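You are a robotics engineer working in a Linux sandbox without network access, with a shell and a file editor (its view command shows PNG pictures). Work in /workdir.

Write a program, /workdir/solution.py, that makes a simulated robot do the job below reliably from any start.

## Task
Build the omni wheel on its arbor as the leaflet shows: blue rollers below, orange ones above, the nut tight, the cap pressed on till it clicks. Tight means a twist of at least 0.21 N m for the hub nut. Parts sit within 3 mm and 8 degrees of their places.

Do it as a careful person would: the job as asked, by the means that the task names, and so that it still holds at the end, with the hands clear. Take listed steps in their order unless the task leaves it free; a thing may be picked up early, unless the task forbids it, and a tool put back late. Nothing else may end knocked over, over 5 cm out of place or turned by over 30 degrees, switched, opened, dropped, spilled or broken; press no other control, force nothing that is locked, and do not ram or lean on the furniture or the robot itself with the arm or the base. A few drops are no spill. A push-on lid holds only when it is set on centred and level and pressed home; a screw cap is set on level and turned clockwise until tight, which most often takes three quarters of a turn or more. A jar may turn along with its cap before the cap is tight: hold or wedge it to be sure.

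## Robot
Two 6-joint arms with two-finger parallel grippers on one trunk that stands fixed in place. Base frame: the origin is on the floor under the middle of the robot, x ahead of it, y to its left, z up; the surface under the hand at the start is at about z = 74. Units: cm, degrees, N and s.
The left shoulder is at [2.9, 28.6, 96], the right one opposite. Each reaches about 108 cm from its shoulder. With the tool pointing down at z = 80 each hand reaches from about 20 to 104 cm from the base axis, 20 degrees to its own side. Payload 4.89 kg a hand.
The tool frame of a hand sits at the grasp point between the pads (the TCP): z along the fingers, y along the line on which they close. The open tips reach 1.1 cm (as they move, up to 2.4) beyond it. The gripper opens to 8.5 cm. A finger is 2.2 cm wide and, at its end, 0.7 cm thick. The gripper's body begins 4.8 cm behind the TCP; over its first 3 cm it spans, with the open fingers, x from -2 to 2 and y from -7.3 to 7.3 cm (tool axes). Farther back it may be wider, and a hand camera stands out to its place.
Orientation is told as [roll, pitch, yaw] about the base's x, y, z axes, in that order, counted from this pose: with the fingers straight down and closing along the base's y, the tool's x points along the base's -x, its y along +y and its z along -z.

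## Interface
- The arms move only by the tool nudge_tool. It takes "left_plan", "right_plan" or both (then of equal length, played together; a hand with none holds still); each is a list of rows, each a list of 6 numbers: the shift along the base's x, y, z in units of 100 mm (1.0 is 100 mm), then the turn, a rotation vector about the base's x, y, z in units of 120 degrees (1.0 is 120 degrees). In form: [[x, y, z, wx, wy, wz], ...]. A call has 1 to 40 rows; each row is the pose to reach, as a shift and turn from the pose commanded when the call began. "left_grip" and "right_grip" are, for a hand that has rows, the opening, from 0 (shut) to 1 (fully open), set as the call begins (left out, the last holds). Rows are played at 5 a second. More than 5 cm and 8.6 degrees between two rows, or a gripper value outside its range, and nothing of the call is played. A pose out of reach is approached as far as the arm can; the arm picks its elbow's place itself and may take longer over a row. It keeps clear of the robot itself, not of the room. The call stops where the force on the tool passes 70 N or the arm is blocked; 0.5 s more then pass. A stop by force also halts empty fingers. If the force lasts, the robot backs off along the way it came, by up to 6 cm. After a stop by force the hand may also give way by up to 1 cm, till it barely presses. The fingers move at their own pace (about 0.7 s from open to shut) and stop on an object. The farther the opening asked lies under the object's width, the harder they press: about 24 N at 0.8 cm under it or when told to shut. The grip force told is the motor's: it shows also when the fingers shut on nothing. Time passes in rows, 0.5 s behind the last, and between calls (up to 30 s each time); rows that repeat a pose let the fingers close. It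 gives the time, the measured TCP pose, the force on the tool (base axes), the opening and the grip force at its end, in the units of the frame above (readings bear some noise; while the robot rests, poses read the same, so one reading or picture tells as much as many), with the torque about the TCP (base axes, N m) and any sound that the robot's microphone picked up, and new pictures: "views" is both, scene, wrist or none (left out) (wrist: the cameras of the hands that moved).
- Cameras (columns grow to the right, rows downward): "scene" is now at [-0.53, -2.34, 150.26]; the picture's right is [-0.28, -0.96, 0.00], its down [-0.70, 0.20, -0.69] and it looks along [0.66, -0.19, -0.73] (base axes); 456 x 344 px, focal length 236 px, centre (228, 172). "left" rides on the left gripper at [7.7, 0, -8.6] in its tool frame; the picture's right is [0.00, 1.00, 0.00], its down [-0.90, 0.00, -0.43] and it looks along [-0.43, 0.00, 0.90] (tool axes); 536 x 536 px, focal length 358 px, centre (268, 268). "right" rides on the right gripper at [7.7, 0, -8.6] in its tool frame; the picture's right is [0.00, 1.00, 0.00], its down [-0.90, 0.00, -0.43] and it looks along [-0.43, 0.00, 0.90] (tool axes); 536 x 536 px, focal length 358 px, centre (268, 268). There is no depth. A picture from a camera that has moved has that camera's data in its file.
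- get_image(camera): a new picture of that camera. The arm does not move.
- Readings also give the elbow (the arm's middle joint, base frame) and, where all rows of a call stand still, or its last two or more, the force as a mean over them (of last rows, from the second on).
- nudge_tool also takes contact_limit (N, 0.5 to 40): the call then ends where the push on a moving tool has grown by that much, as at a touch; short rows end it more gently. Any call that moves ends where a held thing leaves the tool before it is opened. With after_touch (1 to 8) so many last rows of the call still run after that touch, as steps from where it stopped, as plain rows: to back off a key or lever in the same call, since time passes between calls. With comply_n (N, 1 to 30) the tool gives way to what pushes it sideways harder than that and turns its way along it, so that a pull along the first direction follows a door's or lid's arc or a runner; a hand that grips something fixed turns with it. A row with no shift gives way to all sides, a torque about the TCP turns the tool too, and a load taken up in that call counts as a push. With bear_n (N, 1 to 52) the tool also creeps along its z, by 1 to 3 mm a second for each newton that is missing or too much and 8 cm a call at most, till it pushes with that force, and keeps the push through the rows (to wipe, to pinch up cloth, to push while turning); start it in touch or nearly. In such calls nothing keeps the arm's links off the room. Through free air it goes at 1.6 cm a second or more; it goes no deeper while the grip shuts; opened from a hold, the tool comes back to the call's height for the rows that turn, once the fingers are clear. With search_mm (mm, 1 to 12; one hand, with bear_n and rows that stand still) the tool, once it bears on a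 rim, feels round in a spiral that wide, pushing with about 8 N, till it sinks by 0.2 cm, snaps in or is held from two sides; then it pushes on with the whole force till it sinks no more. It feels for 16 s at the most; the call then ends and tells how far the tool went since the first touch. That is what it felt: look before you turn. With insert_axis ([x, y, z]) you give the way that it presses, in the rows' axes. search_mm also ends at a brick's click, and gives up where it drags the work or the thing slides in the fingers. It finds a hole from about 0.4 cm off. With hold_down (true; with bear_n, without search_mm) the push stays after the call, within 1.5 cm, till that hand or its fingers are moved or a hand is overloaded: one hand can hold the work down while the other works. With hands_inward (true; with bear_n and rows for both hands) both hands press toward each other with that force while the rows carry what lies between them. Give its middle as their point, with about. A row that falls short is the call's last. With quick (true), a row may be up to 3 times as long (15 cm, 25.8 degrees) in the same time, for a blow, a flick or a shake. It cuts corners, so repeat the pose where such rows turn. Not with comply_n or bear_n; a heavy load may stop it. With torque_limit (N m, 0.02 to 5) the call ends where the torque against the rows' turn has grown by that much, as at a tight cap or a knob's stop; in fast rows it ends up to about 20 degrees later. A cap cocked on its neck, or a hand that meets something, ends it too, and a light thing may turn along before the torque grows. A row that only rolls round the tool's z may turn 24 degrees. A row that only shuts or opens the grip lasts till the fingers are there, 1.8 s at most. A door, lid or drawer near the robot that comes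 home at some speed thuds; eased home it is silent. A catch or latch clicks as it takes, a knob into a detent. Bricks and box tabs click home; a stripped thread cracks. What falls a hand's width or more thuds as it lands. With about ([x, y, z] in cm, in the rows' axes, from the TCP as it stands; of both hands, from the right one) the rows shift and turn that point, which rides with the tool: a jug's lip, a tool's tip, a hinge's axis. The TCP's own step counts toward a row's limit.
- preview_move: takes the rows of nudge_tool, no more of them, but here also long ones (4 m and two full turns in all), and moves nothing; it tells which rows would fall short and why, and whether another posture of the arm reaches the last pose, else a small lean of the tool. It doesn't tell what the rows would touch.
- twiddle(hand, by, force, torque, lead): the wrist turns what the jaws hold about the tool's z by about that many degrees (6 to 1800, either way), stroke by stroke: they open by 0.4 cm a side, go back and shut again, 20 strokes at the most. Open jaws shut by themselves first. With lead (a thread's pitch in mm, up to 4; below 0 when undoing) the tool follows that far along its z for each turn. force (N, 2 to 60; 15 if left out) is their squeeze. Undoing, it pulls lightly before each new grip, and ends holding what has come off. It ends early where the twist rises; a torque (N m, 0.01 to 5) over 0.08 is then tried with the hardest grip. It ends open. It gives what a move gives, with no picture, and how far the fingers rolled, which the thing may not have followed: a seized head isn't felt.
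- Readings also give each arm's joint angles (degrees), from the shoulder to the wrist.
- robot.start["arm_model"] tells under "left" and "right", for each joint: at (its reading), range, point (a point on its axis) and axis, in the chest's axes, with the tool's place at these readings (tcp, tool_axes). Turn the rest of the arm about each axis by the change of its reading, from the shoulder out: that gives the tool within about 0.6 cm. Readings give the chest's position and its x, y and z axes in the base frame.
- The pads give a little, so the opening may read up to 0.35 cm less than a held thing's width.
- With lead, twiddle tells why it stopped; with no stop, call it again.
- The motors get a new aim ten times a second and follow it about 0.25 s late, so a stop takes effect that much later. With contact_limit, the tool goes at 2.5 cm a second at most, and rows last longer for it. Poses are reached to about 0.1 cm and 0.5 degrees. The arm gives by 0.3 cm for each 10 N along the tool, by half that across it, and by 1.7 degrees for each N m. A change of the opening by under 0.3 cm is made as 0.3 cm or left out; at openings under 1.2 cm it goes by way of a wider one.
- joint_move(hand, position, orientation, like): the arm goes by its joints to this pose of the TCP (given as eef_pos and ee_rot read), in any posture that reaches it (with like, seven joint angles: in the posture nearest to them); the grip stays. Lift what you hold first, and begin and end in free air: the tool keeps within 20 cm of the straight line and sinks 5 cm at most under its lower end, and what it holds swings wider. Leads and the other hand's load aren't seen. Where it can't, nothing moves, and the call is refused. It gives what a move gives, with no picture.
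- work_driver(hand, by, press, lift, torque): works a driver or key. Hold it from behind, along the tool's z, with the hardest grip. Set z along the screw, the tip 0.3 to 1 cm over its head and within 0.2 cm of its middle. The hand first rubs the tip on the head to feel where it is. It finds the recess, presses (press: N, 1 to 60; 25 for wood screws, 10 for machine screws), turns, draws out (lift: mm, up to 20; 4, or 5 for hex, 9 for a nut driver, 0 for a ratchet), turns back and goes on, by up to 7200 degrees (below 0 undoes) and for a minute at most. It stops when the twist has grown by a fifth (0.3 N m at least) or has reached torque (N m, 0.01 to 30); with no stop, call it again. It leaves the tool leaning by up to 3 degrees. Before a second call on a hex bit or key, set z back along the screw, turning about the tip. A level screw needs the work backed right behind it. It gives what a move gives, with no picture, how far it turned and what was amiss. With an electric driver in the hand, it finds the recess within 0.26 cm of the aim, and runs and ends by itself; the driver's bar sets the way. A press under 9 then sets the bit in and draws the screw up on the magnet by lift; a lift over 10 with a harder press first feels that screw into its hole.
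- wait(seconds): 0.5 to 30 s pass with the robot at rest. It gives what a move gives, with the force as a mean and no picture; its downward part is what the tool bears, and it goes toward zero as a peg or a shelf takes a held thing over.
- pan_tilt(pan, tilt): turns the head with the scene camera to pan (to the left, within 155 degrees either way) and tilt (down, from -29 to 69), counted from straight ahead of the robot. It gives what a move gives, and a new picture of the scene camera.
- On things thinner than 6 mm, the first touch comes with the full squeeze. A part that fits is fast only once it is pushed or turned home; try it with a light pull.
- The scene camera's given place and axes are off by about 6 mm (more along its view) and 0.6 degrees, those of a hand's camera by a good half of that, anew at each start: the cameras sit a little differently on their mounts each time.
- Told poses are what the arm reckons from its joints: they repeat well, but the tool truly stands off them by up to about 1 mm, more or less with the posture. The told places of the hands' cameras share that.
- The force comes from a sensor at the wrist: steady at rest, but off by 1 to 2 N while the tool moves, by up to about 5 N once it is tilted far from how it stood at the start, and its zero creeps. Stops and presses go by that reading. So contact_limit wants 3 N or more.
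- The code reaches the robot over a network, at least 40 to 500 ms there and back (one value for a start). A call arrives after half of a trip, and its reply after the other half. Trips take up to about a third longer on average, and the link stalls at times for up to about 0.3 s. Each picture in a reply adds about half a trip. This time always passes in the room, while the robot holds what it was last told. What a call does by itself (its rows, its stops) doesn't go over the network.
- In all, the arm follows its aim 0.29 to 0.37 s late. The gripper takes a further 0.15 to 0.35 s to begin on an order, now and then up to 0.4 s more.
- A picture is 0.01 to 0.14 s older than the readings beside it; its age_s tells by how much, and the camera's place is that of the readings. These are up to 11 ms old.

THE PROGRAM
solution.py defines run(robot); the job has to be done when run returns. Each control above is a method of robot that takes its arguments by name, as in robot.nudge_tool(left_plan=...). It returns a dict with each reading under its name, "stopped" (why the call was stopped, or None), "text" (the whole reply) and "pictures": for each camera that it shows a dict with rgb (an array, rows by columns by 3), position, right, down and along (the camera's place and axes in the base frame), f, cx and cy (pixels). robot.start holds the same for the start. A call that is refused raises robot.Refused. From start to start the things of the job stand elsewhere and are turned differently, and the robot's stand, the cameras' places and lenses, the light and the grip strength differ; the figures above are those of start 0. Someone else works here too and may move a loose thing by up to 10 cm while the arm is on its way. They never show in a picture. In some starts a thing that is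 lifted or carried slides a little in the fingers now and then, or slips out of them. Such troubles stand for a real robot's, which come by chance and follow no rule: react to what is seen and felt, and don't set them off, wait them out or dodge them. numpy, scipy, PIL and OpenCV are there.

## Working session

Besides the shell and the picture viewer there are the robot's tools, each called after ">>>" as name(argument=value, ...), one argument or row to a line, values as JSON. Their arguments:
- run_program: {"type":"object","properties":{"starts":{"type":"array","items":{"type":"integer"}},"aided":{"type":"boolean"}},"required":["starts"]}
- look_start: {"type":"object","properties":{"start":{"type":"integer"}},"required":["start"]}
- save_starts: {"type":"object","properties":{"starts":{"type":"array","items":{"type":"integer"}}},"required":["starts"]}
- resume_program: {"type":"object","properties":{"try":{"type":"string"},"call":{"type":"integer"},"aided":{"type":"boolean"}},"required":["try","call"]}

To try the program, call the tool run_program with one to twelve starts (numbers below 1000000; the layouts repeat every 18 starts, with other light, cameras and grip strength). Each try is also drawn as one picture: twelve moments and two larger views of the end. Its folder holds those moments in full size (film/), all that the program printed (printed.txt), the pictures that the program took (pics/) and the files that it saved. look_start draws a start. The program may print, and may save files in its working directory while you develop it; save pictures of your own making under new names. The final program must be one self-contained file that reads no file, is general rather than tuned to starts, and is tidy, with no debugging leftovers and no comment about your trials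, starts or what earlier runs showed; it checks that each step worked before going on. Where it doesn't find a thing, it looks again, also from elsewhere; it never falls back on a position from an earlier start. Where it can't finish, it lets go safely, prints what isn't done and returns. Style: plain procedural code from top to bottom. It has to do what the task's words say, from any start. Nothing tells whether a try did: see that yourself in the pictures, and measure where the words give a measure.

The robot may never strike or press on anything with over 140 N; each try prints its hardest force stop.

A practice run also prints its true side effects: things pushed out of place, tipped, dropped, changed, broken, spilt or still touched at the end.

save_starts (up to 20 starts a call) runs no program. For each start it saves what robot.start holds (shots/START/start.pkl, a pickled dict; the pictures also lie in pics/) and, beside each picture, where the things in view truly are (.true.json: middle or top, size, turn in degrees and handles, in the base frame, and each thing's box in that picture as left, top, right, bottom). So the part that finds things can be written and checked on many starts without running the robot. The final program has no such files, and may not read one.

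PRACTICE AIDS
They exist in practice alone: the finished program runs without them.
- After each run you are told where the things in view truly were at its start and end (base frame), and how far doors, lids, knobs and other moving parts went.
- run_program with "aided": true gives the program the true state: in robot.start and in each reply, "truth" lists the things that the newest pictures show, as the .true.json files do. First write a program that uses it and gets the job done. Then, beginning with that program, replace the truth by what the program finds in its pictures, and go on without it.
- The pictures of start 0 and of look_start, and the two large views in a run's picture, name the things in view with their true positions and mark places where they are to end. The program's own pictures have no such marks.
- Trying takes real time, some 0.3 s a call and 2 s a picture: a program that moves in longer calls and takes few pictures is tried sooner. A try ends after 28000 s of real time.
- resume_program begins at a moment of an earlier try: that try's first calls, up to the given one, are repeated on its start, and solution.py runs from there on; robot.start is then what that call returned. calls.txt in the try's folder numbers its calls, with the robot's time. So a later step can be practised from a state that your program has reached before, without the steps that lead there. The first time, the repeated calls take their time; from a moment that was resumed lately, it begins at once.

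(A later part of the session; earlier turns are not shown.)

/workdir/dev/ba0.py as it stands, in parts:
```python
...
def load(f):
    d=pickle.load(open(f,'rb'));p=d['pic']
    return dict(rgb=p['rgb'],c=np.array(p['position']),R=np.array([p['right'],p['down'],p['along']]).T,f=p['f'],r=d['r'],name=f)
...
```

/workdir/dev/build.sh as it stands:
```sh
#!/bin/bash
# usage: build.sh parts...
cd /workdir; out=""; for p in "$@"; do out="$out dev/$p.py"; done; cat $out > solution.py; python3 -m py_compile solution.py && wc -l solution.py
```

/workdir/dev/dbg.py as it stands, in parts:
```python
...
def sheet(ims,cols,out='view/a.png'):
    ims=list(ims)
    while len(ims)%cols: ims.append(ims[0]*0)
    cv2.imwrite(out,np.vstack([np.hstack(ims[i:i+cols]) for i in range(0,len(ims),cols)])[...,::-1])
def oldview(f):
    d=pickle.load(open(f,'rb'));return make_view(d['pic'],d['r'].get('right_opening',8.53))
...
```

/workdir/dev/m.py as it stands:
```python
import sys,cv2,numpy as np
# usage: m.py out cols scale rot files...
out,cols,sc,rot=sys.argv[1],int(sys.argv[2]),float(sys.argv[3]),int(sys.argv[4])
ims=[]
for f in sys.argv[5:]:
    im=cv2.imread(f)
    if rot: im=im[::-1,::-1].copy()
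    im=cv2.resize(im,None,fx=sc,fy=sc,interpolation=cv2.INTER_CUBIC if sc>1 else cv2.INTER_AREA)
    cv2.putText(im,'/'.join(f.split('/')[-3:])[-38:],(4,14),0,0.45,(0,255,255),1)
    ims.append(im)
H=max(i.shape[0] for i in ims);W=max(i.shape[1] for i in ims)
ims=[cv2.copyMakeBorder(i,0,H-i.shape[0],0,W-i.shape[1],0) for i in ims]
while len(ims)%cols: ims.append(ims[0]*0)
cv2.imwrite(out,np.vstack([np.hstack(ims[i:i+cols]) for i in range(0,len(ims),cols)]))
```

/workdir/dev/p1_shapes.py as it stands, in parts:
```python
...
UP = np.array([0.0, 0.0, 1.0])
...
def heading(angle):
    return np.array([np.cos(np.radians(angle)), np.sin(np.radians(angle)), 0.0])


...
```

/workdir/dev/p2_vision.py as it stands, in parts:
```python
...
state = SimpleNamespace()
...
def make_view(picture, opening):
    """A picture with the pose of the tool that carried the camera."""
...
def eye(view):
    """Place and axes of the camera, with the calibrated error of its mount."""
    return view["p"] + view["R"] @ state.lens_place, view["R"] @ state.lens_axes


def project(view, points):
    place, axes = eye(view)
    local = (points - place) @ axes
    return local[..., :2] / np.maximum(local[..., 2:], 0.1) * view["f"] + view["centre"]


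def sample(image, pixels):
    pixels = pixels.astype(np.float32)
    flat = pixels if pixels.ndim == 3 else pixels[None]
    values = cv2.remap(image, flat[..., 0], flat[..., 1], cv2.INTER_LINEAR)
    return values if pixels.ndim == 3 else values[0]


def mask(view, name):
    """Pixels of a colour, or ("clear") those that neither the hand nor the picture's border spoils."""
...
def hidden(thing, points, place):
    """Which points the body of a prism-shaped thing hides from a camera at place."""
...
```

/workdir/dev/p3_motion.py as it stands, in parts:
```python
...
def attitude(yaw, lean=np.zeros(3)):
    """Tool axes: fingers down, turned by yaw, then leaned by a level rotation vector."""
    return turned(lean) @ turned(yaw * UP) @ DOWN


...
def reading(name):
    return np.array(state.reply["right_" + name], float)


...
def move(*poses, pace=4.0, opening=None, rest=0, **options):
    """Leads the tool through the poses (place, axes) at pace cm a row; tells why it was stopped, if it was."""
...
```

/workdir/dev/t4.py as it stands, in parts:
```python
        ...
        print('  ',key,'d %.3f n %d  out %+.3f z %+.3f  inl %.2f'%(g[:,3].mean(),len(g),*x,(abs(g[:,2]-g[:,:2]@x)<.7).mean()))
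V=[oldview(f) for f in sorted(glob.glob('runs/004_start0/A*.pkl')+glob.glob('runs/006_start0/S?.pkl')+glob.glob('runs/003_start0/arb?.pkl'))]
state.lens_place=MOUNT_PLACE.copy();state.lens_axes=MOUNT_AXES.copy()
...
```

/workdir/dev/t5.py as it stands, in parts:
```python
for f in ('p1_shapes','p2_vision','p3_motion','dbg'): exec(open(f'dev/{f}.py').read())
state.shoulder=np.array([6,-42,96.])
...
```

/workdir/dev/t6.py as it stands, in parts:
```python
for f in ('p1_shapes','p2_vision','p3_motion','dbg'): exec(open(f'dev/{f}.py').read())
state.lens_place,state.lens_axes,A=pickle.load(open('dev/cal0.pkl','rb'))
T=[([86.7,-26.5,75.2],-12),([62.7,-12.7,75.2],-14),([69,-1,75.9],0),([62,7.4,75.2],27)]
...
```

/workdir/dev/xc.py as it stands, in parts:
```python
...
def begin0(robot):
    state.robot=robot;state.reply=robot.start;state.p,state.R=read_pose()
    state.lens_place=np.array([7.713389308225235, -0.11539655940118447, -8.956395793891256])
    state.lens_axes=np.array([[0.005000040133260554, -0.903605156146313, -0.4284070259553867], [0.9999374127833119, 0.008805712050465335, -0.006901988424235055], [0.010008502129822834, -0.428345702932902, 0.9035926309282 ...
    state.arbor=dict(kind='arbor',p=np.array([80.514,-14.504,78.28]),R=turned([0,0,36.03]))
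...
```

>>> run_program(
  starts=[0],
)

```text
start 0: the program ran to its end; ended at 122 s after 57 calls; force stops 0; side effects: none; picture: runs/009_start0/film.png
truly, at the start (base frame, cm): middle carrier middle [81.4, -0.4, 75.2], turned 121.0 degrees; wheel cover middle [83.0, -37.3, 75.0], turned -131.0 degrees; blue roller middle [62.7, -12.7, 75.2], turned 166.0 degrees; blue roller middle [89.7, -16.1, 75.2], turned -9.0 degrees; blue roller middle [69.0, -1.0, 75.9], turned 0.0 degrees; blue roller middle [62.0, 7.4, 75.2], turned -153.0 degrees; blue roller middle [86.7, -26.5, 75.2], turned -12.0 degrees; orange roller middle [61.1, 1.5, 75.2], turned -115.0 degrees; orange roller middle [59.1, -33.4, 75.2], turned 90.0 degrees; orange roller middle [70.8, -13.4, 75.2], turned 4.0 degrees; orange roller middle [61.8, -40.0, 75.2], turned -112.0 degrees; orange roller middle [69.7, -17.3, 75.7], turned 177.0 degrees; hub washer middle [61.0, -7.5, 75.5], turned -90.0 degrees; hub nut middle [57.3, -9.3, 74.7], turned 85.0 degrees; hub cap middle [61.1, -18.0, 74.9], turned 113.0 degrees; network module middle [66.5, 36.5, 75.8], turned -90.0 degrees
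truly, at the end (base frame, cm): middle carrier middle [81.4, -0.4, 75.2], turned 121.0 degrees; wheel cover middle [83.0, -37.3, 75.0], turned -131.0 degrees; blue roller middle [62.7, -12.7, 75.2], turned 166.0 degrees; blue roller middle [89.7, -16.1, 75.2], turned -9.0 degrees; blue roller middle [69.0, -1.0, 75.9], turned 0.0 degrees; blue roller middle [62.0, 7.4, 75.2], turned -153.0 degrees; blue roller middle [76.1, -14.4, 77.8], turned -90.0 degrees; orange roller middle [61.1, 1.5, 75.2], turned -115.0 degrees; orange roller middle [59.1, -33.4, 75.2], turned 90.0 degrees; orange roller middle [70.8, -13.4, 75.2], turned 4.0 degrees; orange roller middle [61.8, -40.0, 75.2], turned -112.0 degrees; orange roller middle [69.7, -17.3, 75.7], turned 177.0 degrees; hub washer middle [61.0, -7.5, 75.5], turned -90.0 degrees; hub nut middle [57.3, -9.3, 74.7], turned 85.0 degrees; lower carrier middle [80.6, -14.5, 80.1], turned -90.0 degrees; leaflet middle [107.7, -19.7, 87.3], turned -87.0 degrees
.082] [0.1 0.3 1.1] [0.1 0.1 0.7] [ 0.01 -0.01  0.02]
(0, 0.15) hover [0.002 0.197 1.402] hand [ 0.06  -0.019  1.899] [-0.998 -0.     0.063]
      touch True [-0.011  0.178  0.923] hand [ 0.065 -0.016  1.899] [-0.998  0.004  0.061] [0.1 0.3 0.1] [0.3 0.3 0.2] [-0.05  0.02  0.01]
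(0, -0.15) hover [ 0.001 -0.183  1.442] hand [ 0.061 -0.018  1.899] [-0.998 -0.001  0.061]
      touch True [ 0.004 -0.164  0.96 ] hand [ 0.053 -0.     1.899] [-0.997 -0.002  0.082] [0.4 0.7 0.3] [0.4 0.5 0.1] [-0.05  0.03  0.04]
(0.08, 0) hover [0.063 0.066 1.41 ] hand [ 0.062 -0.02   1.899] [-0.998 -0.001  0.059]
      touch True [ 0.101  0.012 -0.252] hand [ 0.087 -0.007  1.899] [-1.    -0.002  0.015] [-0.3  0.6  1.8] [0.5 0.4 2.1] [-0.07  0.01  0.04]
(-0.08, 0) hover [-0.054 -0.     1.333] hand [ 0.064 -0.017  1.899] [-0.998  0.     0.06 ]
      touch True [-0.067 -0.023  0.282] hand [-0.018  0.024  1.899] [-0.99  -0.022  0.138] [0.4 0.7 0.8] [0.4 0.6 0.4] [-0.07  0.04  0.05]
(0.14, 0) hover [0.17  0.015 1.421] hand [ 0.065 -0.02   1.899] [-0.998  0.001  0.057]
      touch False [ 0.154  0.031 -0.293] hand [ 0.09  -0.001  1.899] [-1.    -0.001  0.017] [1.1 0.5 2.4] [1.1 0.3 2.4] [-0.04 -0.03  0.03]
(-0.14, 0) hover [-0.281  0.026  1.239] hand [0.078 0.029 1.899] [-0.999 -0.027  0.038]
      touch True [-0.135 -0.012  0.272] hand [ 0.047 -0.009  1.899] [-0.997  0.003  0.081] [0.3 0.5 0.3] [0.4 0.6 0.5] [-0.09  0.01  0.03]
(0.2, 0) hover [ 0.329 -0.034  1.412] hand [ 0.066 -0.016  1.899] [-0.999 -0.003  0.053]
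      touch True [ 0.295 -0.019  0.456] hand [ 0.078 -0.008  1.899] [-0.999 -0.011  0.039] [0.1 0.5 1.5] [-0.   0.4  1.6] [-0.05  0.03  0.05]
(-0.2, 0) hover [-0.134 -0.004  1.32 ] hand [ 0.063 -0.018  1.899] [-0.998  0.     0.061]
      touch True [-0.145  0.006  0.28 ] hand [-0.06   0.082  1.899] [-0.982 -0.073  0.173] [0.9 0.4 1.2] [0.7 0.4 0.6] [-0.05  0.02  0.05]
(0, 0) hover [-0.007 -0.053  1.401] hand [ 0.061 -0.018  1.899] [-0.998 -0.001  0.059]
      touch True [ 0.005 -0.023  0.161] hand [0.094 0.03  1.899] [-0.999 -0.031  0.034] [0.5 0.3 0.3] [0.8 0.4 0. ] [-0.04  0.08  0.02]
open stop None cmd [ 75.625 -14.525  79.97 ] pos [ 75.64 -14.4   79.97] rot [ 14.    0.  -90.2] F [-0.6 -0.6  0.2] T [ 0.08 -0.05  0.03] open 2.67 0.1 []
arbor p [ 80.559 -14.475  78.284] z-axis [-0. -0.  1.] yaw 35.88 sup 0.76 n 421
arbor p [ 80.553 -14.457  78.28 ] z-axis [ 0. -0.  1.] yaw 35.92 sup 0.76 n 425
arbor p [ 80.552 -14.479  78.282] z-axis [-0.  0.  1.] yaw 35.92 sup 0.82 n 424
```

```bash
cd /workdir; cat runs/009_start0/printed.txt | cut -c1-260; python3 dev/m.py view/a.png 5 0.6 0 runs/009_start0/t??.png runs/009_start0/h.png
```

```text
blue p [ 86.761 -26.515  75.2  ] z-axis [ 0.976 -0.219 -0.   ] yaw 165.12 sup 0.95 n 74 [86.7, -26.5, 75.2]
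 shut blue p [ 86.751 -26.536  75.2  ] z-axis [ 0.973 -0.232 -0.   ] yaw 164.31 sup 0.68 n 47
 in hand [ 0.053 -0.027  1.899] [-1.    -0.015  0.001]
 in hand [ 0.021 -0.021  1.899] [-0.999 -0.038  0.001] 0.5116279069767442 43
(0, 0) hover [0.014 0.04  1.408] hand [ 0.062 -0.018  1.899] [-0.998 -0.     0.063]
      touch True [0.041 0.041 0.13 ] hand [ 0.083 -0.008  1.899] [-0.999  0.005  0.047] [0.2 0.4 0.4] [0.5 0.4 0.6] [-0.04  0.03  0.04]
(0, 0.05) hover [-0.036  0.064  1.541] hand [ 0.06  -0.019  1.899] [-0.998 -0.001  0.066]
      touch True [0.015 0.061 0.129] hand [ 0.068 -0.009  1.899] [-0.998  0.007  0.064] [0.3 0.6 0.4] [-0.   0.2  0.4] [-0.01 -0.02  0.02]
(0, -0.05) hover [ 0.025 -0.046  1.441] hand [ 0.062 -0.018  1.899] [-0.998 -0.001  0.061]
      touch True [ 0.014 -0.036  0.911] hand [ 0.063 -0.007  1.899] [-0.998  0.007  0.07 ] [0.1 0.5 0. ] [0.1 0.7 0.3] [-0.07 -0.01  0.05]
(0, 0.1) hover [0.003 0.22  1.449] hand [ 0.059 -0.019  1.899] [-0.998 -0.002  0.066]
      touch True [-0.017  0.201  0.949] hand [ 0.063 -0.016  1.899] [-0.998  0.003  0.063] [ 0.8 -0.1  0.5] [0.9 0.  0.6] [0.01 0.06 0.01]
(0, -0.1) hover [ 0.029 -0.178  1.369] hand [ 0.064 -0.017  1.899] [-0.998  0.002  0.063]
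      touch True [-0.006 -0.163  0.971] hand [ 0.052 -0.     1.899] [-0.997 -0.001  0.082] [0.1 0.3 1.1] [0.1 0.1 0.7] [ 0.01 -0.01  0.02]
(0, 0.15) hover [0.002 0.197 1.402] hand [ 0.06  -0.019  1.899] [-0.998 -0.     0.063]
      touch True [-0.011  0.178  0.923] hand [ 0.065 -0.016  1.899] [-0.998  0.004  0.061] [0.1 0.3 0.1] [0.3 0.3 0.2] [-0.05  0.02  0.01]
(0, -0.15) hover [ 0.001 -0.183  1.442] hand [ 0.061 -0.018  1.899] [-0.998 -0.001  0.061]
      touch True [ 0.004 -0.164  0.96 ] hand [ 0.053 -0.     1.899] [-0.997 -0.002  0.082] [0.4 0.7 0.3] [0.4 0.5 0.1] [-0.05  0.03  0.04]
(0.08, 0) hover [0.063 0.066 1.41 ] hand [ 0.062 -0.02   1.899] [-0.998 -0.001  0.059]
      touch True [ 0.101  0.012 -0.252] hand [ 0.087 -0.007  1.899] [-1.    -0.002  0.015] [-0.3  0.6  1.8] [0.5 0.4 2.1] [-0.07  0.01  0.04]
(-0.08, 0) hover [-0.054 -0.     1.333] hand [ 0.064 -0.017  1.899] [-0.998  0.     0.06 ]
      touch True [-0.067 -0.023  0.282] hand [-0.018  0.024  1.899] [-0.99  -0.022  0.138] [0.4 0.7 0.8] [0.4 0.6 0.4] [-0.07  0.04  0.05]
(0.14, 0) hover [0.17  0.015 1.421] hand [ 0.065 -0.02   1.899] [-0.998  0.001  0.057]
      touch False [ 0.154  0.031 -0.293] hand [ 0.09  -0.001  1.899] [-1.    -0.001  0.017] [1.1 0.5 2.4] [1.1 0.3 2.4] [-0.04 -0.03  0.03]
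(-0.14, 0) hover [-0.281  0.026  1.239] hand [0.078 0.029 1.899] [-0.999 -0.027  0.038]
      touch True [-0.135 -0.012  0.272] hand [ 0.047 -0.009  1.899] [-0.997  0.003  0.081] [0.3 0.5 0.3] [0.4 0.6 0.5] [-0.09  0.01  0.03]
(0.2, 0) hover [ 0.329 -0.034  1.412] hand [ 0.066 -0.016  1.899] [-0.999 -0.003  0.053]
      touch True [ 0.295 -0.019  0.456] hand [ 0.078 -0.008  1.899] [-0.999 -0.011  0.039] [0.1 0.5 1.5] [-0.   0.4  1.6] [-0.05  0.03  0.05]
(-0.2, 0) hover [-0.134 -0.004  1.32 ] hand [ 0.063 -0.018  1.899] [-0.998  0.     0.061]
      touch True [-0.145  0.006  0.28 ] hand [-0.06   0.082  1.899] [-0.982 -0.073  0.173] [0.9 0.4 1.2] [0.7 0.4 0.6] [-0.05  0.02  0.05]
(0, 0) hover [-0.007 -0.053  1.401] hand [ 0.061 -0.018  1.899] [-0.998 -0.001  0.059]
      touch True [ 0.005 -0.023  0.161] hand [0.094 0.03  1.899] [-0.999 -0.031  0.034] [0.5 0.3 0.3] [0.8 0.4 0. ] [-0.04  0.08  0.02]
open stop None cmd [ 75.625 -14.525  79.97 ] pos [ 75.64 -14.4   79.97] rot [ 14.    0.  -90.2] F [-0.6 -0.6  0.2] T [ 0.08 -0.05  0.03] open 2.67 0.1 []
arbor p [ 80.559 -14.475  78.284] z-axis [-0. -0.  1.] yaw 35.88 sup 0.76 n 421
arbor p [ 80.553 -14.457  78.28 ] z-axis [ 0. -0.  1.] yaw 35.92 sup 0.76 n 425
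arbor p [ 80.552 -14.479  78.282] z-axis [-0.  0.  1.] yaw 35.92 sup 0.82 n 424
```

View /workdir/view/a.png

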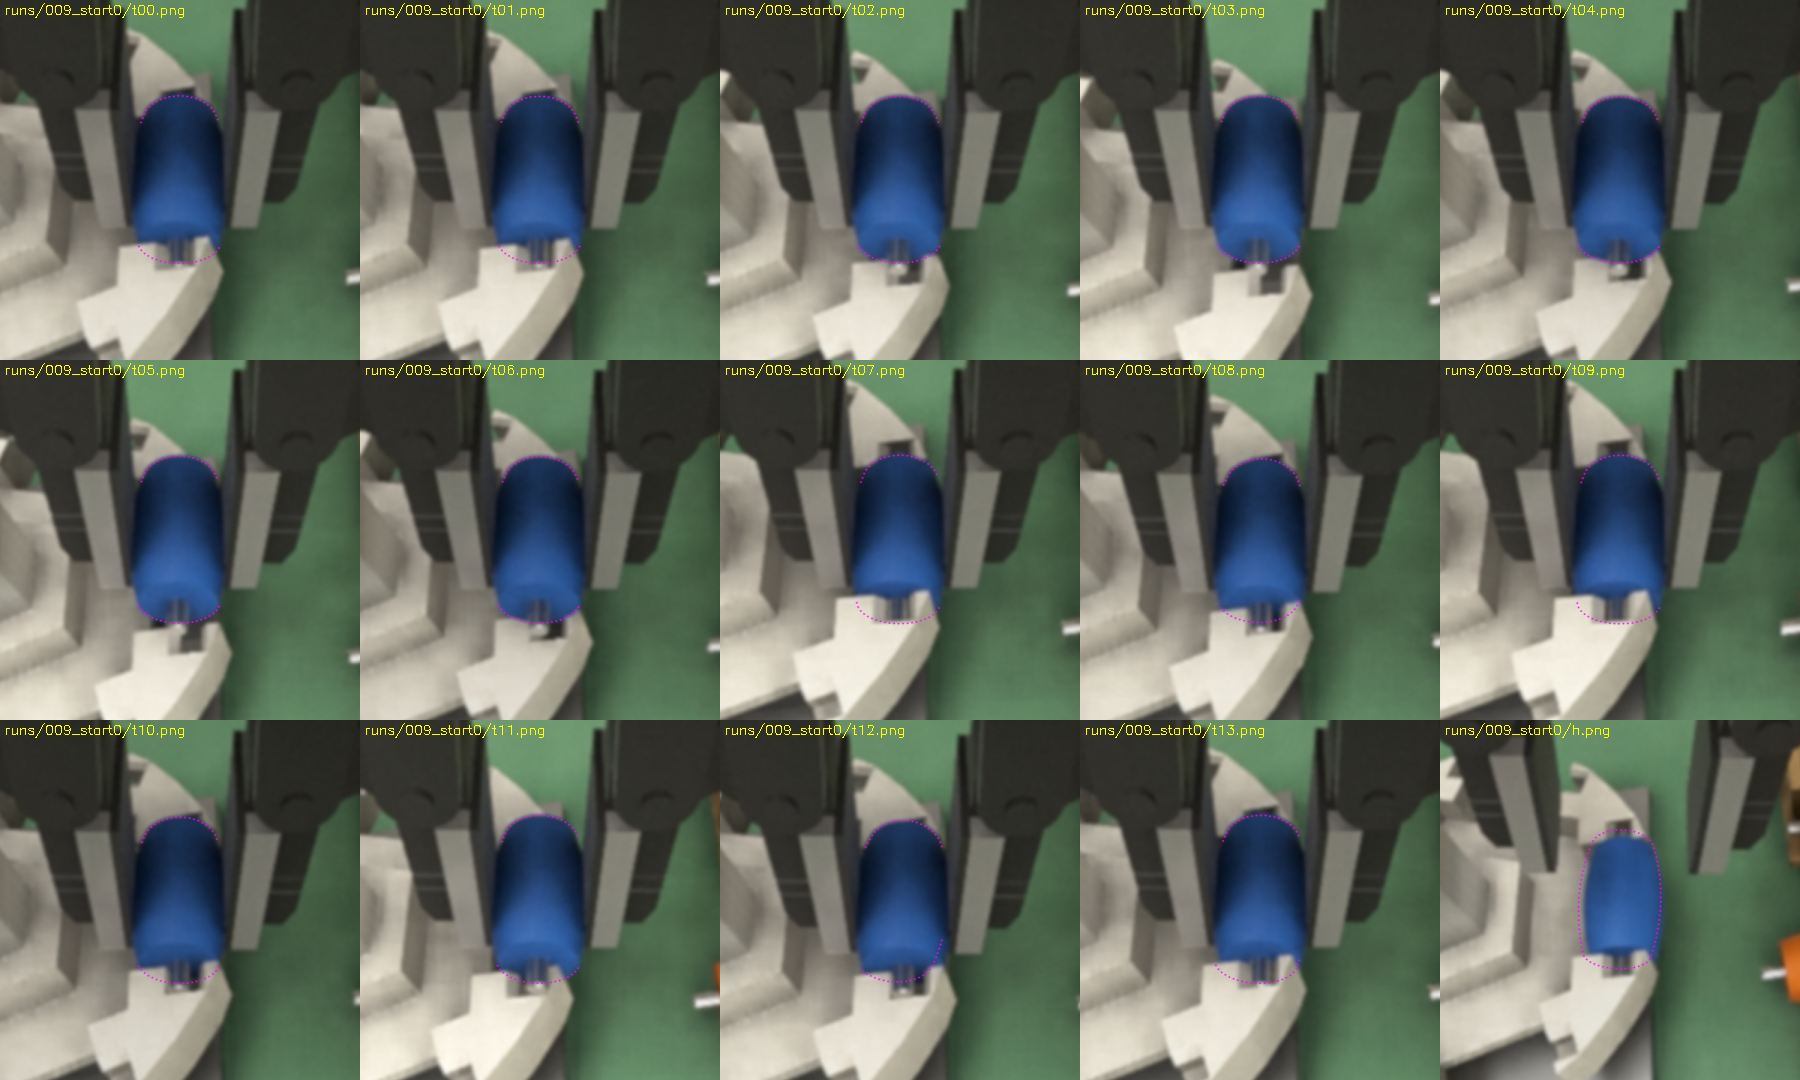

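```bash
cd /workdir; cat > dev/t7.py <<'EOF'
for f in ('p1_shapes','p2_vision','p3_motion','dbg'): exec(open(f'dev/{f}.py').read())
state.lens_place,state.lens_axes,A=pickle.load(open('dev/cal0.pkl','rb'))
ims=[]
# rectify pocket side walls (plane t=+-1.57) : radial 3.2..5.4, z 0.3..-1.5
fs=sorted(glob.glob('runs/006_start0/S?.pkl')+glob.glob('runs/004_start0/A*.pkl')+glob.glob('runs/008_start0/r[012][fh].pkl'))
c=[]
for f in fs:
    v=oldview(f);v['rgb']=pickle.load(open(f,'rb'))['pic']['rgb'].astype(np.float32);e,_=eye(v)
    for k in range(5):
        b=36+72*k;o,t=heading(b),heading(b+90)
        for s in (1,-1):
            m=A['p']+4.45*o+s*1.57*t-0.4*UP;d=e-m;D=np.linalg.norm(d);face=-s*t@d/D
            if face>0.3 and not hidden(A,m[None]-s*0.1*t,e)[0] and sample(mask(v,'clear'),project(v,m[None]))[0]>.9 and sample(mask(v,'blue'),project(v,m[None]))[0]<.1: c.append((face/D,f,v,m,o))
c.sort(key=lambda x:-x[0])
for q,f,v,m,o in c[:12]:
    u,w=np.meshgrid(np.linspace(-1,1,400),np.linspace(1,-1,400))
    im=sample(v['rgb'],project(v,m+u[...,None]*o+w[...,None]*UP));im=np.clip((im-im.min())*255/(im.max()-im.min()),0,255).astype(np.uint8)
    for x in (-.3,-.2,0,.2,.3): cv2.line(im,(int(200+x*200),0),(int(200+x*200),60),(255,0,0))
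    for z in (.4,.2,0,-.2): cv2.line(im,(0,int(200-z*200)),(80,int(200-z*200)),(255,0,0))
    cv2.putText(im,f[-14:]+' %.3f'%q,(4,390),0,.5,(255,255,0));ims.append(im)
sheet(ims,4)
EOF
python3 dev/t7.py
```

```text
(no output)
```

View /workdir/view/a.png

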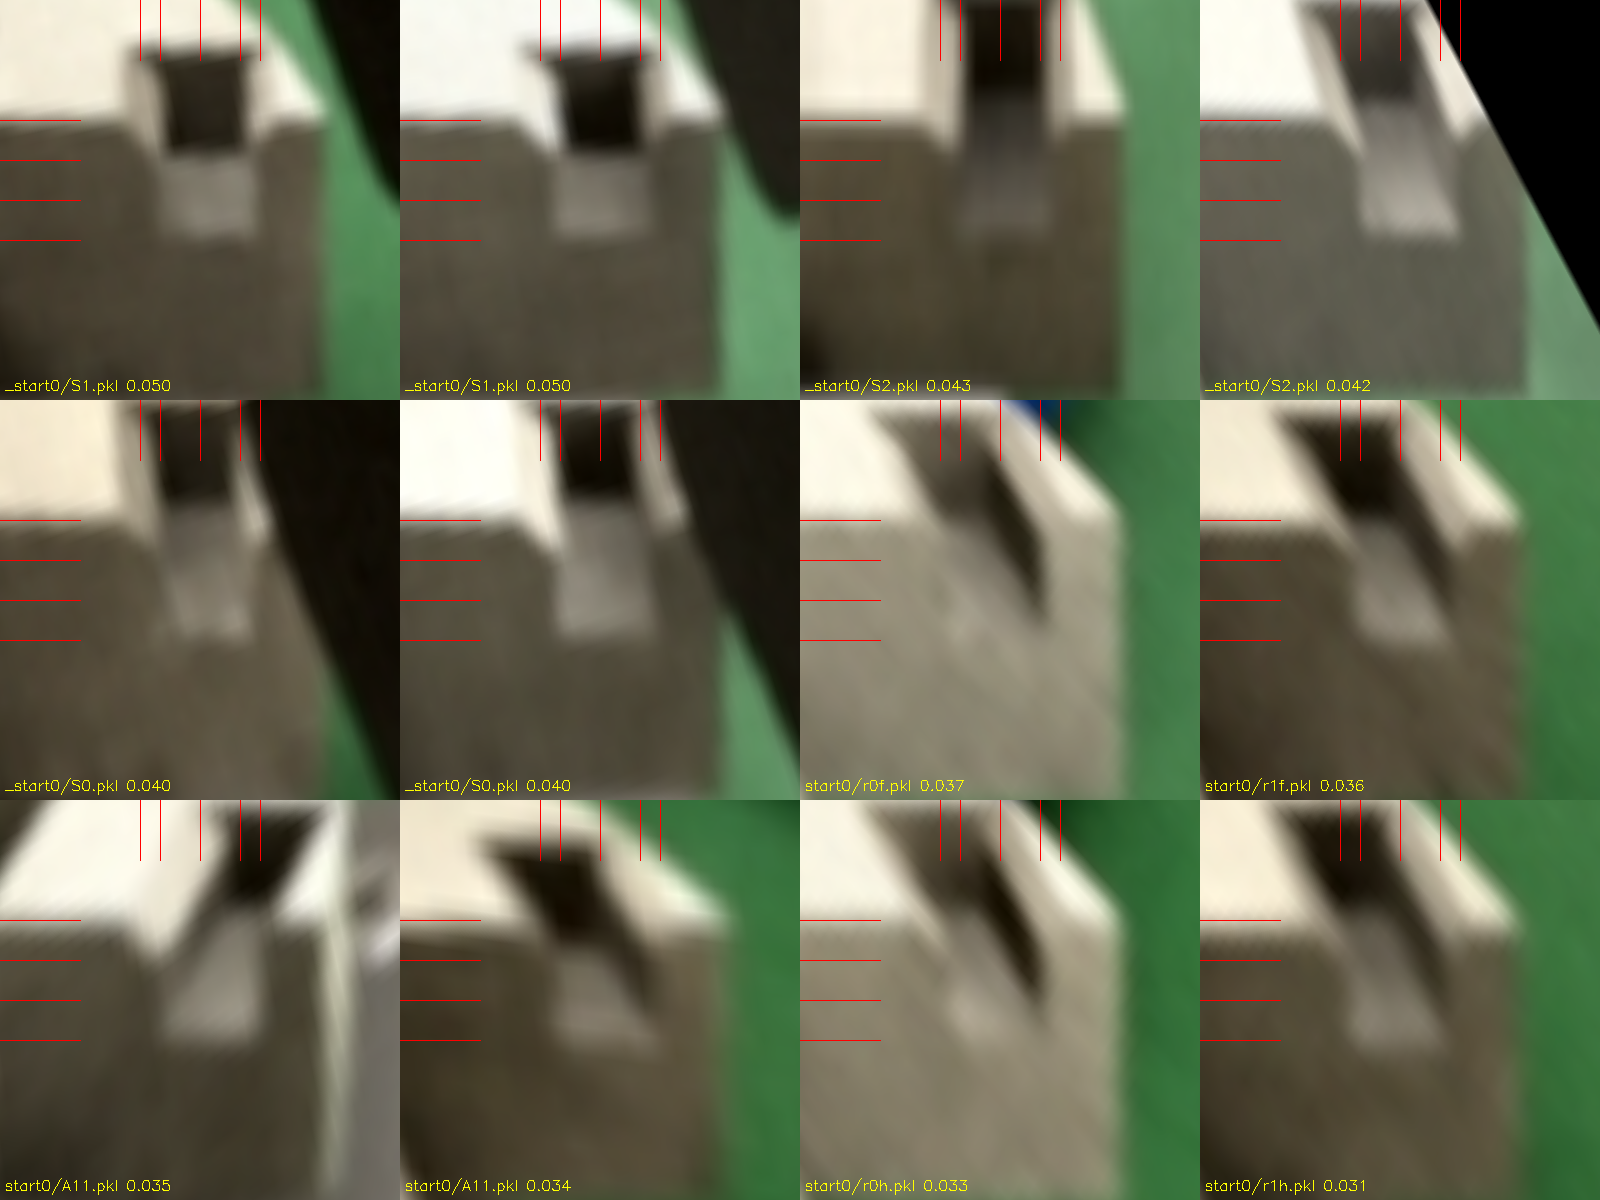

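```bash
cd /workdir; cat > dev/x3.py <<'EOF'

def run(robot):
    begin0(robot)
    R=attitude(-90,14*heading(270));q=np.array([72,-14.5,84.])
    move((q+[0,0,6],R),(q,R))
    rng=np.random.default_rng(0);log=[]
    def rec(tag):
        v=make_view(state.reply['pictures']['right'],8.5)
        log.append((tag,state.p-q,v['p']-q,reading('eef_pos')-q,Rotation.from_matrix(v['R']@R.T).as_rotvec(degrees=True),reading('joint angles')))
    for i in range(45):
        d=np.r_[rng.uniform(-.2,.2,2),0]
        move((q+d,R),rest=1,views='wrist');rec('a')
        if i<8: move((q+d,R),rest=6,views='wrist');rec('b')
        elif i<20: move((q+d-[0,0,1.2],R),pace=.1,contact_limit=3,views='wrist');rec('c')
    pickle.dump(log,open('log.pkl','wb'))
EOF
dev/build.sh p1_shapes p2_vision p3_motion xc x3
```

```text
419 solution.py
```

>>> run_program(
  starts=[0],
)

```text
start 0: the program ran to its end; ended at 122 s after 66 calls; force stops 0; side effects: none; picture: runs/010_start0/film.png
truly, at the start (base frame, cm): middle carrier middle [81.4, -0.4, 75.2], turned 121.0 degrees; wheel cover middle [83.0, -37.3, 75.0], turned -131.0 degrees; blue roller middle [62.7, -12.7, 75.2], turned 166.0 degrees; blue roller middle [89.7, -16.1, 75.2], turned -9.0 degrees; blue roller middle [69.0, -1.0, 75.9], turned 0.0 degrees; blue roller middle [62.0, 7.4, 75.2], turned -153.0 degrees; blue roller middle [86.7, -26.5, 75.2], turned -12.0 degrees; orange roller middle [61.1, 1.5, 75.2], turned -115.0 degrees; orange roller middle [59.1, -33.4, 75.2], turned 90.0 degrees; orange roller middle [70.8, -13.4, 75.2], turned 4.0 degrees; orange roller middle [61.8, -40.0, 75.2], turned -112.0 degrees; orange roller middle [69.7, -17.3, 75.7], turned 177.0 degrees; hub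 washer middle [61.0, -7.5, 75.5], turned -90.0 degrees; hub nut middle [57.3, -9.3, 74.7], turned 85.0 degrees; hub cap middle [61.1, -18.0, 74.9], turned 113.0 degrees; network module middle [66.5, 36.5, 75.8], turned -90.0 degrees
truly, at the end (base frame, cm): middle carrier middle [81.4, -0.4, 75.2], turned 121.0 degrees; wheel cover middle [83.0, -37.3, 75.0], turned -131.0 degrees; blue roller middle [62.7, -12.7, 75.2], turned 166.0 degrees; blue roller middle [89.7, -16.1, 75.2], turned -9.0 degrees; blue roller middle [69.0, -1.0, 75.9], turned 0.0 degrees; blue roller middle [62.0, 7.4, 75.2], turned -153.0 degrees; orange roller middle [61.1, 1.5, 75.2], turned -115.0 degrees; orange roller middle [59.1, -33.4, 75.2], turned 90.0 degrees; orange roller middle [70.8, -13.4, 75.2], turned 4.0 degrees; orange roller middle [61.8, -40.0, 75.2], turned -112.0 degrees; orange roller middle [69.7, -17.3, 75.7], turned 177.0 degrees; hub washer middle [61.0, -7.5, 75.5], turned -90.0 degrees; hub nut middle [57.3, -9.3, 74.7], turned 85.0 degrees; hub cap middle [61.1, -18.0, 74.9], turned 113.0 degrees; lower carrier middle [80.6, -14.5, 80.1], turned -90.0 degrees; leaflet middle [107.7, -19.7, 87.3], turned -87.0 degrees
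```

```bash
cd /workdir; python3 - <<'EOF'
import pickle,numpy as np,cv2
np.set_printoptions(suppress=True,precision=3,linewidth=170)
L=pickle.load(open('runs/010_start0/log.pkl','rb'))
im=np.full((900,900,3),255,np.uint8);P=lambda p:tuple(int(x) for x in 450+p[:2]*1400)
for t,c,v,e,r,j in L:
    print(t,c,v,v-c,r)
    cv2.line(im,P(c),P(v),(180,180,180));cv2.circle(im,P(c),3,(0,160,0),-1);cv2.circle(im,P(v),4,{'a':(0,0,255),'b':(255,0,0),'c':(0,0,0)}[t],-1)
cv2.imwrite('view/a.png',im)
EOF
```

```text
a [ 0.055 -0.092  0.   ] [ 0.086 -0.131  0.022] [ 0.031 -0.039  0.022] [0.048 0.225 0.045]
b [ 0.055 -0.092  0.   ] [ 0.077 -0.131  0.033] [ 0.022 -0.039  0.033] [0.046 0.219 0.049]
a [-0.184 -0.193  0.   ] [-0.202 -0.239  0.041] [-0.019 -0.046  0.041] [0.059 0.221 0.056]
b [-0.184 -0.193  0.   ] [-0.193 -0.23   0.031] [-0.01  -0.037  0.031] [0.053 0.231 0.06 ]
a [0.125 0.165 0.   ] [0.105 0.078 0.032] [-0.02  -0.087  0.032] [0.046 0.23  0.047]
b [0.125 0.165 0.   ] [0.105 0.079 0.032] [-0.02  -0.086  0.032] [0.048 0.23  0.047]
a [0.043 0.092 0.   ] [0.105 0.079 0.032] [ 0.062 -0.013  0.032] [0.048 0.23  0.047]
b [0.043 0.092 0.   ] [0.105 0.079 0.032] [ 0.062 -0.013  0.032] [0.048 0.23  0.047]
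a [0.017 0.174 0.   ] [0.006 0.12  0.011] [-0.012 -0.054  0.011] [0.052 0.236 0.058]
b [0.017 0.174 0.   ] [0.005 0.12  0.011] [-0.012 -0.054  0.011] [0.053 0.239 0.057]
a [ 0.126 -0.199  0.   ] [ 0.14  -0.24   0.022] [ 0.013 -0.041  0.022] [0.055 0.213 0.061]
b [ 0.126 -0.199  0.   ] [ 0.139 -0.23   0.012] [ 0.013 -0.031  0.012] [0.051 0.215 0.059]
a [ 0.143 -0.187  0.   ] [ 0.139 -0.23   0.012] [-0.004 -0.044  0.012] [0.052 0.214 0.054]
b [ 0.143 -0.187  0.   ] [ 0.139 -0.23   0.012] [-0.004 -0.044  0.012] [0.051 0.214 0.057]
a [ 0.092 -0.13   0.   ] [ 0.139 -0.24   0.012] [ 0.047 -0.111  0.012] [0.052 0.214 0.054]
b [ 0.092 -0.13   0.   ] [ 0.139 -0.23   0.012] [ 0.047 -0.101  0.012] [0.051 0.215 0.059]
a [0.145 0.017 0.   ] [ 0.172 -0.011  0.022] [ 0.027 -0.028  0.022] [0.048 0.245 0.043]
c [ 0.145  0.017 -1.2  ] [ 0.118  0.003 -1.232] [-0.028 -0.013 -0.032] [0.079 0.22  0.053]
a [-0.08  -0.031  0.   ] [-0.045 -0.089 -0.03 ] [ 0.035 -0.058 -0.03 ] [0.066 0.229 0.043]
c [-0.08  -0.031 -1.2  ] [-0.054 -0.041 -1.178] [ 0.026 -0.01   0.022] [0.054 0.223 0.042]
a [-0.189 -0.15   0.   ] [-0.207 -0.199 -0.06 ] [-0.018 -0.049 -0.06 ] [0.06  0.244 0.046]
c [-0.189 -0.15  -1.2  ] [-0.223 -0.211 -1.207] [-0.034 -0.061 -0.007] [0.045 0.226 0.056]
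a [0.068 0.059 0.   ] [ 0.077  0.06  -0.009] [ 0.008  0.001 -0.009] [0.058 0.218 0.045]
c [ 0.068  0.059 -1.2  ] [ 0.108  0.07  -1.198] [0.04  0.011 0.002] [0.052 0.222 0.062]
a [ 0.046 -0.047  0.   ] [ 0.065 -0.048 -0.021] [ 0.019 -0.001 -0.021] [0.074 0.225 0.039]
c [ 0.046 -0.047 -1.2  ] [ 0.058 -0.031 -1.217] [ 0.012  0.015 -0.017] [0.044 0.221 0.061]
a [0.199 0.192 0.   ] [0.135 0.159 0.002] [-0.064 -0.033  0.002] [0.051 0.23  0.047]
c [ 0.199  0.192 -1.2  ] [ 0.215  0.132 -1.171] [ 0.016 -0.06   0.029] [0.071 0.227 0.041]
a [0.074 0.06  0.   ] [ 0.086 -0.007 -0.042] [ 0.011 -0.067 -0.042] [0.074 0.24  0.061]
c [ 0.074  0.06  -1.2  ] [ 0.083 -0.001 -1.178] [ 0.008 -0.061  0.022] [0.052 0.233 0.031]
a [ 0.075 -0.044  0.   ] [ 0.054 -0.07  -0.009] [-0.021 -0.026 -0.009] [0.055 0.237 0.046]
c [ 0.075 -0.044 -1.2  ] [ 0.075 -0.068 -1.171] [-0.001 -0.024  0.029] [0.067 0.239 0.053]
a [-0.146  0.089  0.   ] [-0.134 -0.027 -0.031] [ 0.012 -0.116 -0.031] [0.072 0.229 0.054]
c [-0.146  0.089 -1.2  ] [-0.104  0.051 -1.199] [ 0.042 -0.038  0.001] [0.058 0.236 0.056]
a [ 0.01  -0.076  0.   ] [ 0.027 -0.098 -0.031] [ 0.017 -0.022 -0.031] [0.069 0.231 0.059]
c [ 0.01  -0.076 -1.2  ] [ 0.038 -0.08  -1.218] [ 0.028 -0.005 -0.018] [0.051 0.22  0.058]
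a [-0.006  0.156  0.   ] [-0.014  0.121  0.001] [-0.009 -0.035  0.001] [0.062 0.223 0.044]
c [-0.006  0.156 -1.2  ] [-0.005  0.15  -1.199] [ 0.    -0.006  0.001] [0.055 0.231 0.045]
a [ 0.174 -0.057  0.   ] [ 0.155 -0.119 -0.   ] [-0.019 -0.062 -0.   ] [0.066 0.227 0.042]
c [ 0.174 -0.057 -1.2  ] [ 0.159 -0.068 -1.19 ] [-0.015 -0.011  0.01 ] [0.067 0.223 0.067]
a [ 0.029 -0.071  0.   ] [ 0.026 -0.07   0.021] [-0.003  0.001  0.021] [0.055 0.224 0.043]
a [ 0.038 -0.065  0.   ] [ 0.026 -0.07   0.032] [-0.012 -0.006  0.032] [0.054 0.224 0.043]
a [-0.043  0.156  0.   ] [-0.033  0.099  0.032] [ 0.01  -0.057  0.032] [0.049 0.23  0.059]
a [-0.109  0.049  0.   ] [-0.146  0.01   0.021] [-0.037 -0.04   0.021] [0.055 0.234 0.044]
a [-0.166  0.133  0.   ] [-0.135  0.129  0.001] [ 0.031 -0.004  0.001] [0.052 0.235 0.05 ]
a [ 0.115 -0.104  0.   ] [ 0.096 -0.147  0.009] [-0.018 -0.043  0.009] [0.071 0.237 0.063]
a [ 0.151 -0.177  0.   ] [ 0.087 -0.148  0.009] [-0.063  0.029  0.009] [0.07  0.23  0.062]
a [-0.066 -0.14   0.   ] [-0.135 -0.212  0.003] [-0.069 -0.072  0.003] [0.041 0.228 0.046]
a [-0.02   0.119  0.   ] [-0.035  0.107  0.004] [-0.016 -0.011  0.004] [0.037 0.233 0.046]
a [-0.108 -0.179  0.   ] [-0.102 -0.19   0.001] [ 0.006 -0.011  0.001] [0.055 0.225 0.061]
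a [-0.038 -0.121  0.   ] [-0.097 -0.091  0.022] [-0.059  0.029  0.022] [0.051 0.235 0.037]
a [-0.164  0.032  0.   ] [-0.175  0.019  0.002] [-0.011 -0.013  0.002] [0.051 0.224 0.04 ]
a [-0.081  0.069  0.   ] [-0.165  0.019 -0.009] [-0.085 -0.049 -0.009] [0.053 0.231 0.044]
a [-0.12   0.177  0.   ] [-0.134  0.111 -0.01 ] [-0.014 -0.066 -0.01 ] [0.066 0.227 0.048]
a [-0.054 -0.158  0.   ] [-0.094 -0.159  0.   ] [-0.04  -0.001  0.   ] [0.062 0.225 0.05 ]
a [0.052 0.171 0.   ] [0.003 0.16  0.   ] [-0.048 -0.011  0.   ] [0.059 0.239 0.044]
a [-0.024  0.182  0.   ] [0.004 0.161 0.   ] [ 0.028 -0.021  0.   ] [0.06  0.234 0.045]
a [-0.   -0.03  0.  ] [-0.053 -0.04   0.021] [-0.053 -0.01   0.021] [0.059 0.213 0.04 ]
a [0.048 0.198 0.   ] [-0.007  0.154  0.017] [-0.055 -0.044  0.017] [0.085 0.241 0.04 ]
a [ 0.18  -0.016  0.   ] [ 0.176 -0.008 -0.   ] [-0.003  0.008 -0.   ] [0.063 0.238 0.062]
a [ 0.103 -0.001  0.   ] [0.058 0.05  0.032] [-0.046  0.051  0.032] [0.057 0.205 0.036]
a [0.012 0.114 0.   ] [-0.033  0.062  0.009] [-0.044 -0.052  0.009] [0.071 0.223 0.055]
a [-0.034  0.094  0.   ] [-0.033  0.062  0.009] [ 0.001 -0.031  0.009] [0.07  0.226 0.056]
a [0.084 0.173 0.   ] [-0.015  0.18   0.031] [-0.099  0.008  0.031] [0.059 0.23  0.045]
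a [-0.154  0.092  0.   ] [-0.154  0.07  -0.009] [-0.    -0.021 -0.009] [0.056 0.234 0.056]
```

View /workdir/view/a.png

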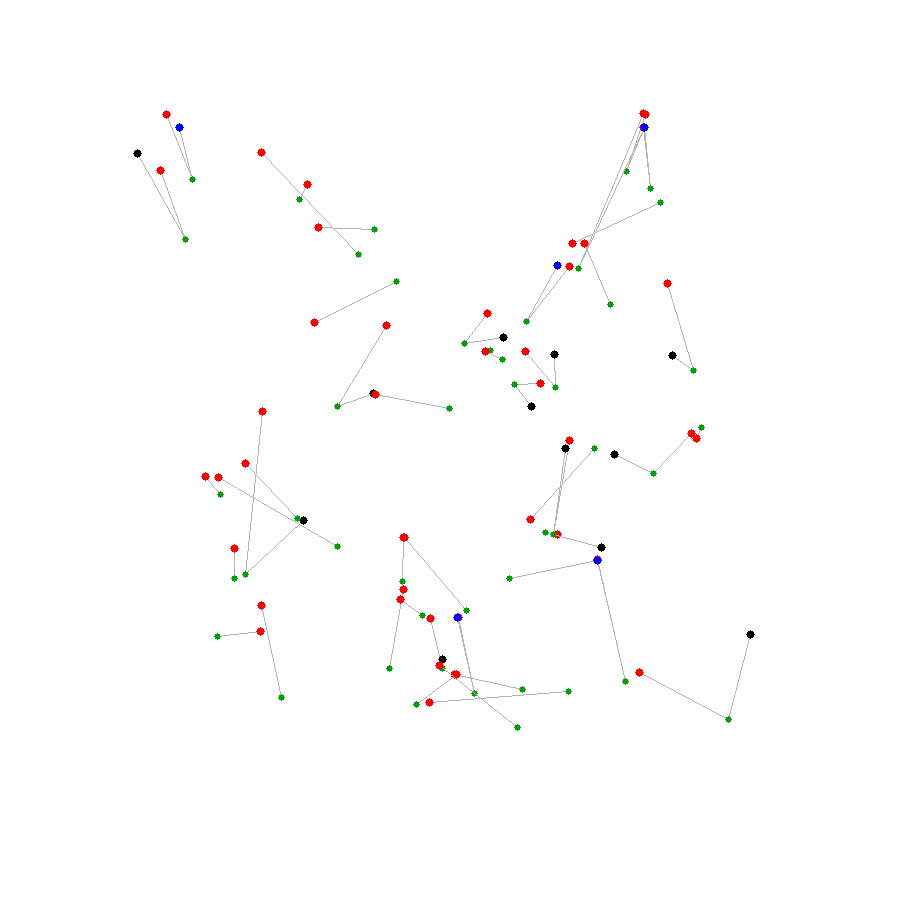

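```bash
cd /workdir; python3 - <<'EOF'
import json,glob,numpy as np,pickle
T={}
for s in range(18):
    L=[]
    for f in glob.glob(f'shots/{s}/pics/*.true.json'):
        for t in json.load(open(f))['things']:
            c=t.get('centre') or t.get('top')
            if not any(t['name']==u['name'] and np.allclose(c,u['centre']) for u in L): t['centre']=c;L.append(t)
    T[s]=L
    w=[t for t in L if t['name']=='hub washer'][0]['centre']
    odd=[(t['name'][:8],np.round(np.array(t['centre'])-[w[0]+19.5,w[1]-7,0],1).tolist(),t['tilt'],t['foot_top_z'][0]) for t in L if (t['foot_top_z'][0]!=74.2 or t['tilt']) and t['name'].split()[-1] in('roller','carrier','cover','nut','cap')]
    print(s,(w[0]+19.5,w[1]-7),len([t for t in L if 'roller' in t['name']]),odd)
pickle.dump(T,open('dev/truth.pkl','wb'))
EOF
python3 dev/m.py view/a.png 4 1 0 shots/{1,2,4,5,6,8,10,12,13,15,16,17}/pics/000_scene.png
```

```text
0 (80.5, -14.5) 10 [('blue rol', [-11.5, 13.5, 75.9], 0, 74.9), ('orange r', [-10.8, -2.8, 75.7], 0, 74.7)]
1 (80.5, -24.5) 10 [('orange r', [-11.9, -3.8, 75.7], 12, 74.4)]
2 (80.5, -14.5) 10 [('blue rol', [-23.9, -22.2, 75.2], 4, 74.1), ('orange r', [-23.9, 12.5, 75.2], 4, 74.1), ('orange r', [-8.4, -29.8, 75.0], 15, 73.6), ('orange r', [-11.2, 2.7, 75.7], 0, 74.7), ('lower ca', [0.1, 0.0, 80.1], 0, 76.0)]
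3 (80.5, -24.5) 10 [('orange r', [-8.0, -15.8, 75.4], 49, 73.4)]
4 (80.5, -14.5) 10 [('blue rol', [-9.2, 28.3, 75.2], 163, 73.8), ('orange r', [-10.7, -0.4, 75.2], 165, 73.8)]
5 (80.5, -24.5) 10 []
6 (80.5, -14.5) 10 [('orange r', [-6.0, -12.1, 75.2], 105, 73.8)]
7 (75.5, -14.5) 10 [('orange r', [-7.6, -16.0, 75.3], 15, 73.8), ('lower ca', [0.1, 0.0, 80.1], 0, 76.0)]
8 (80.5, -19.5) 9 [('orange r', [-10.1, 6.7, 75.7], 15, 74.3), ('orange r', [-25.6, -11.5, 75.0], 75, 73.6)]
9 (70.5, -14.5) 10 [('blue rol', [-13.5, 6.7, 75.7], 15, 74.3), ('orange r', [-15.4, -6.7, 75.4], 15, 73.8), ('orange r', [-12.5, -1.7, 75.4], 19, 73.8), ('orange r', [-6.0, -2.1, 75.2], 145, 73.7)]
10 (80.5, -14.5) 10 [('blue rol', [-12.3, 15.1, 75.7], 0, 74.7)]
11 (80.5, -14.5) 9 []
12 (80.5, -19.5) 9 [('blue rol', [-10.9, -5.6, 75.7], 0, 74.7), ('orange r', [-14.1, -33.3, 75.0], 159, 73.6)]
13 (80.5, -14.5) 9 []
14 (70.5, -19.5) 10 [('lower ca', [0.1, 0.0, 80.1], 0, 76.0)]
15 (70.5, -24.5) 10 [('middle c', [10.8, 29.2, 75.2], 2, 74.0), ('blue rol', [-15.1, -7.1, 75.4], 20, 73.7), ('blue rol', [-9.6, -15.5, 75.7], 0, 74.7), ('orange r', [-4.4, -29.4, 75.1], 12, 73.7)]
16 (70.5, -14.5) 10 [('orange r', [-11.8, -7.5, 75.7], 0, 74.7)]
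17 (75.5, -19.5) 10 [('middle c', [12.7, 28.3, 75.2], 2, 73.9), ('orange r', [-7.5, -0.3, 75.2], 135, 73.6)]
```

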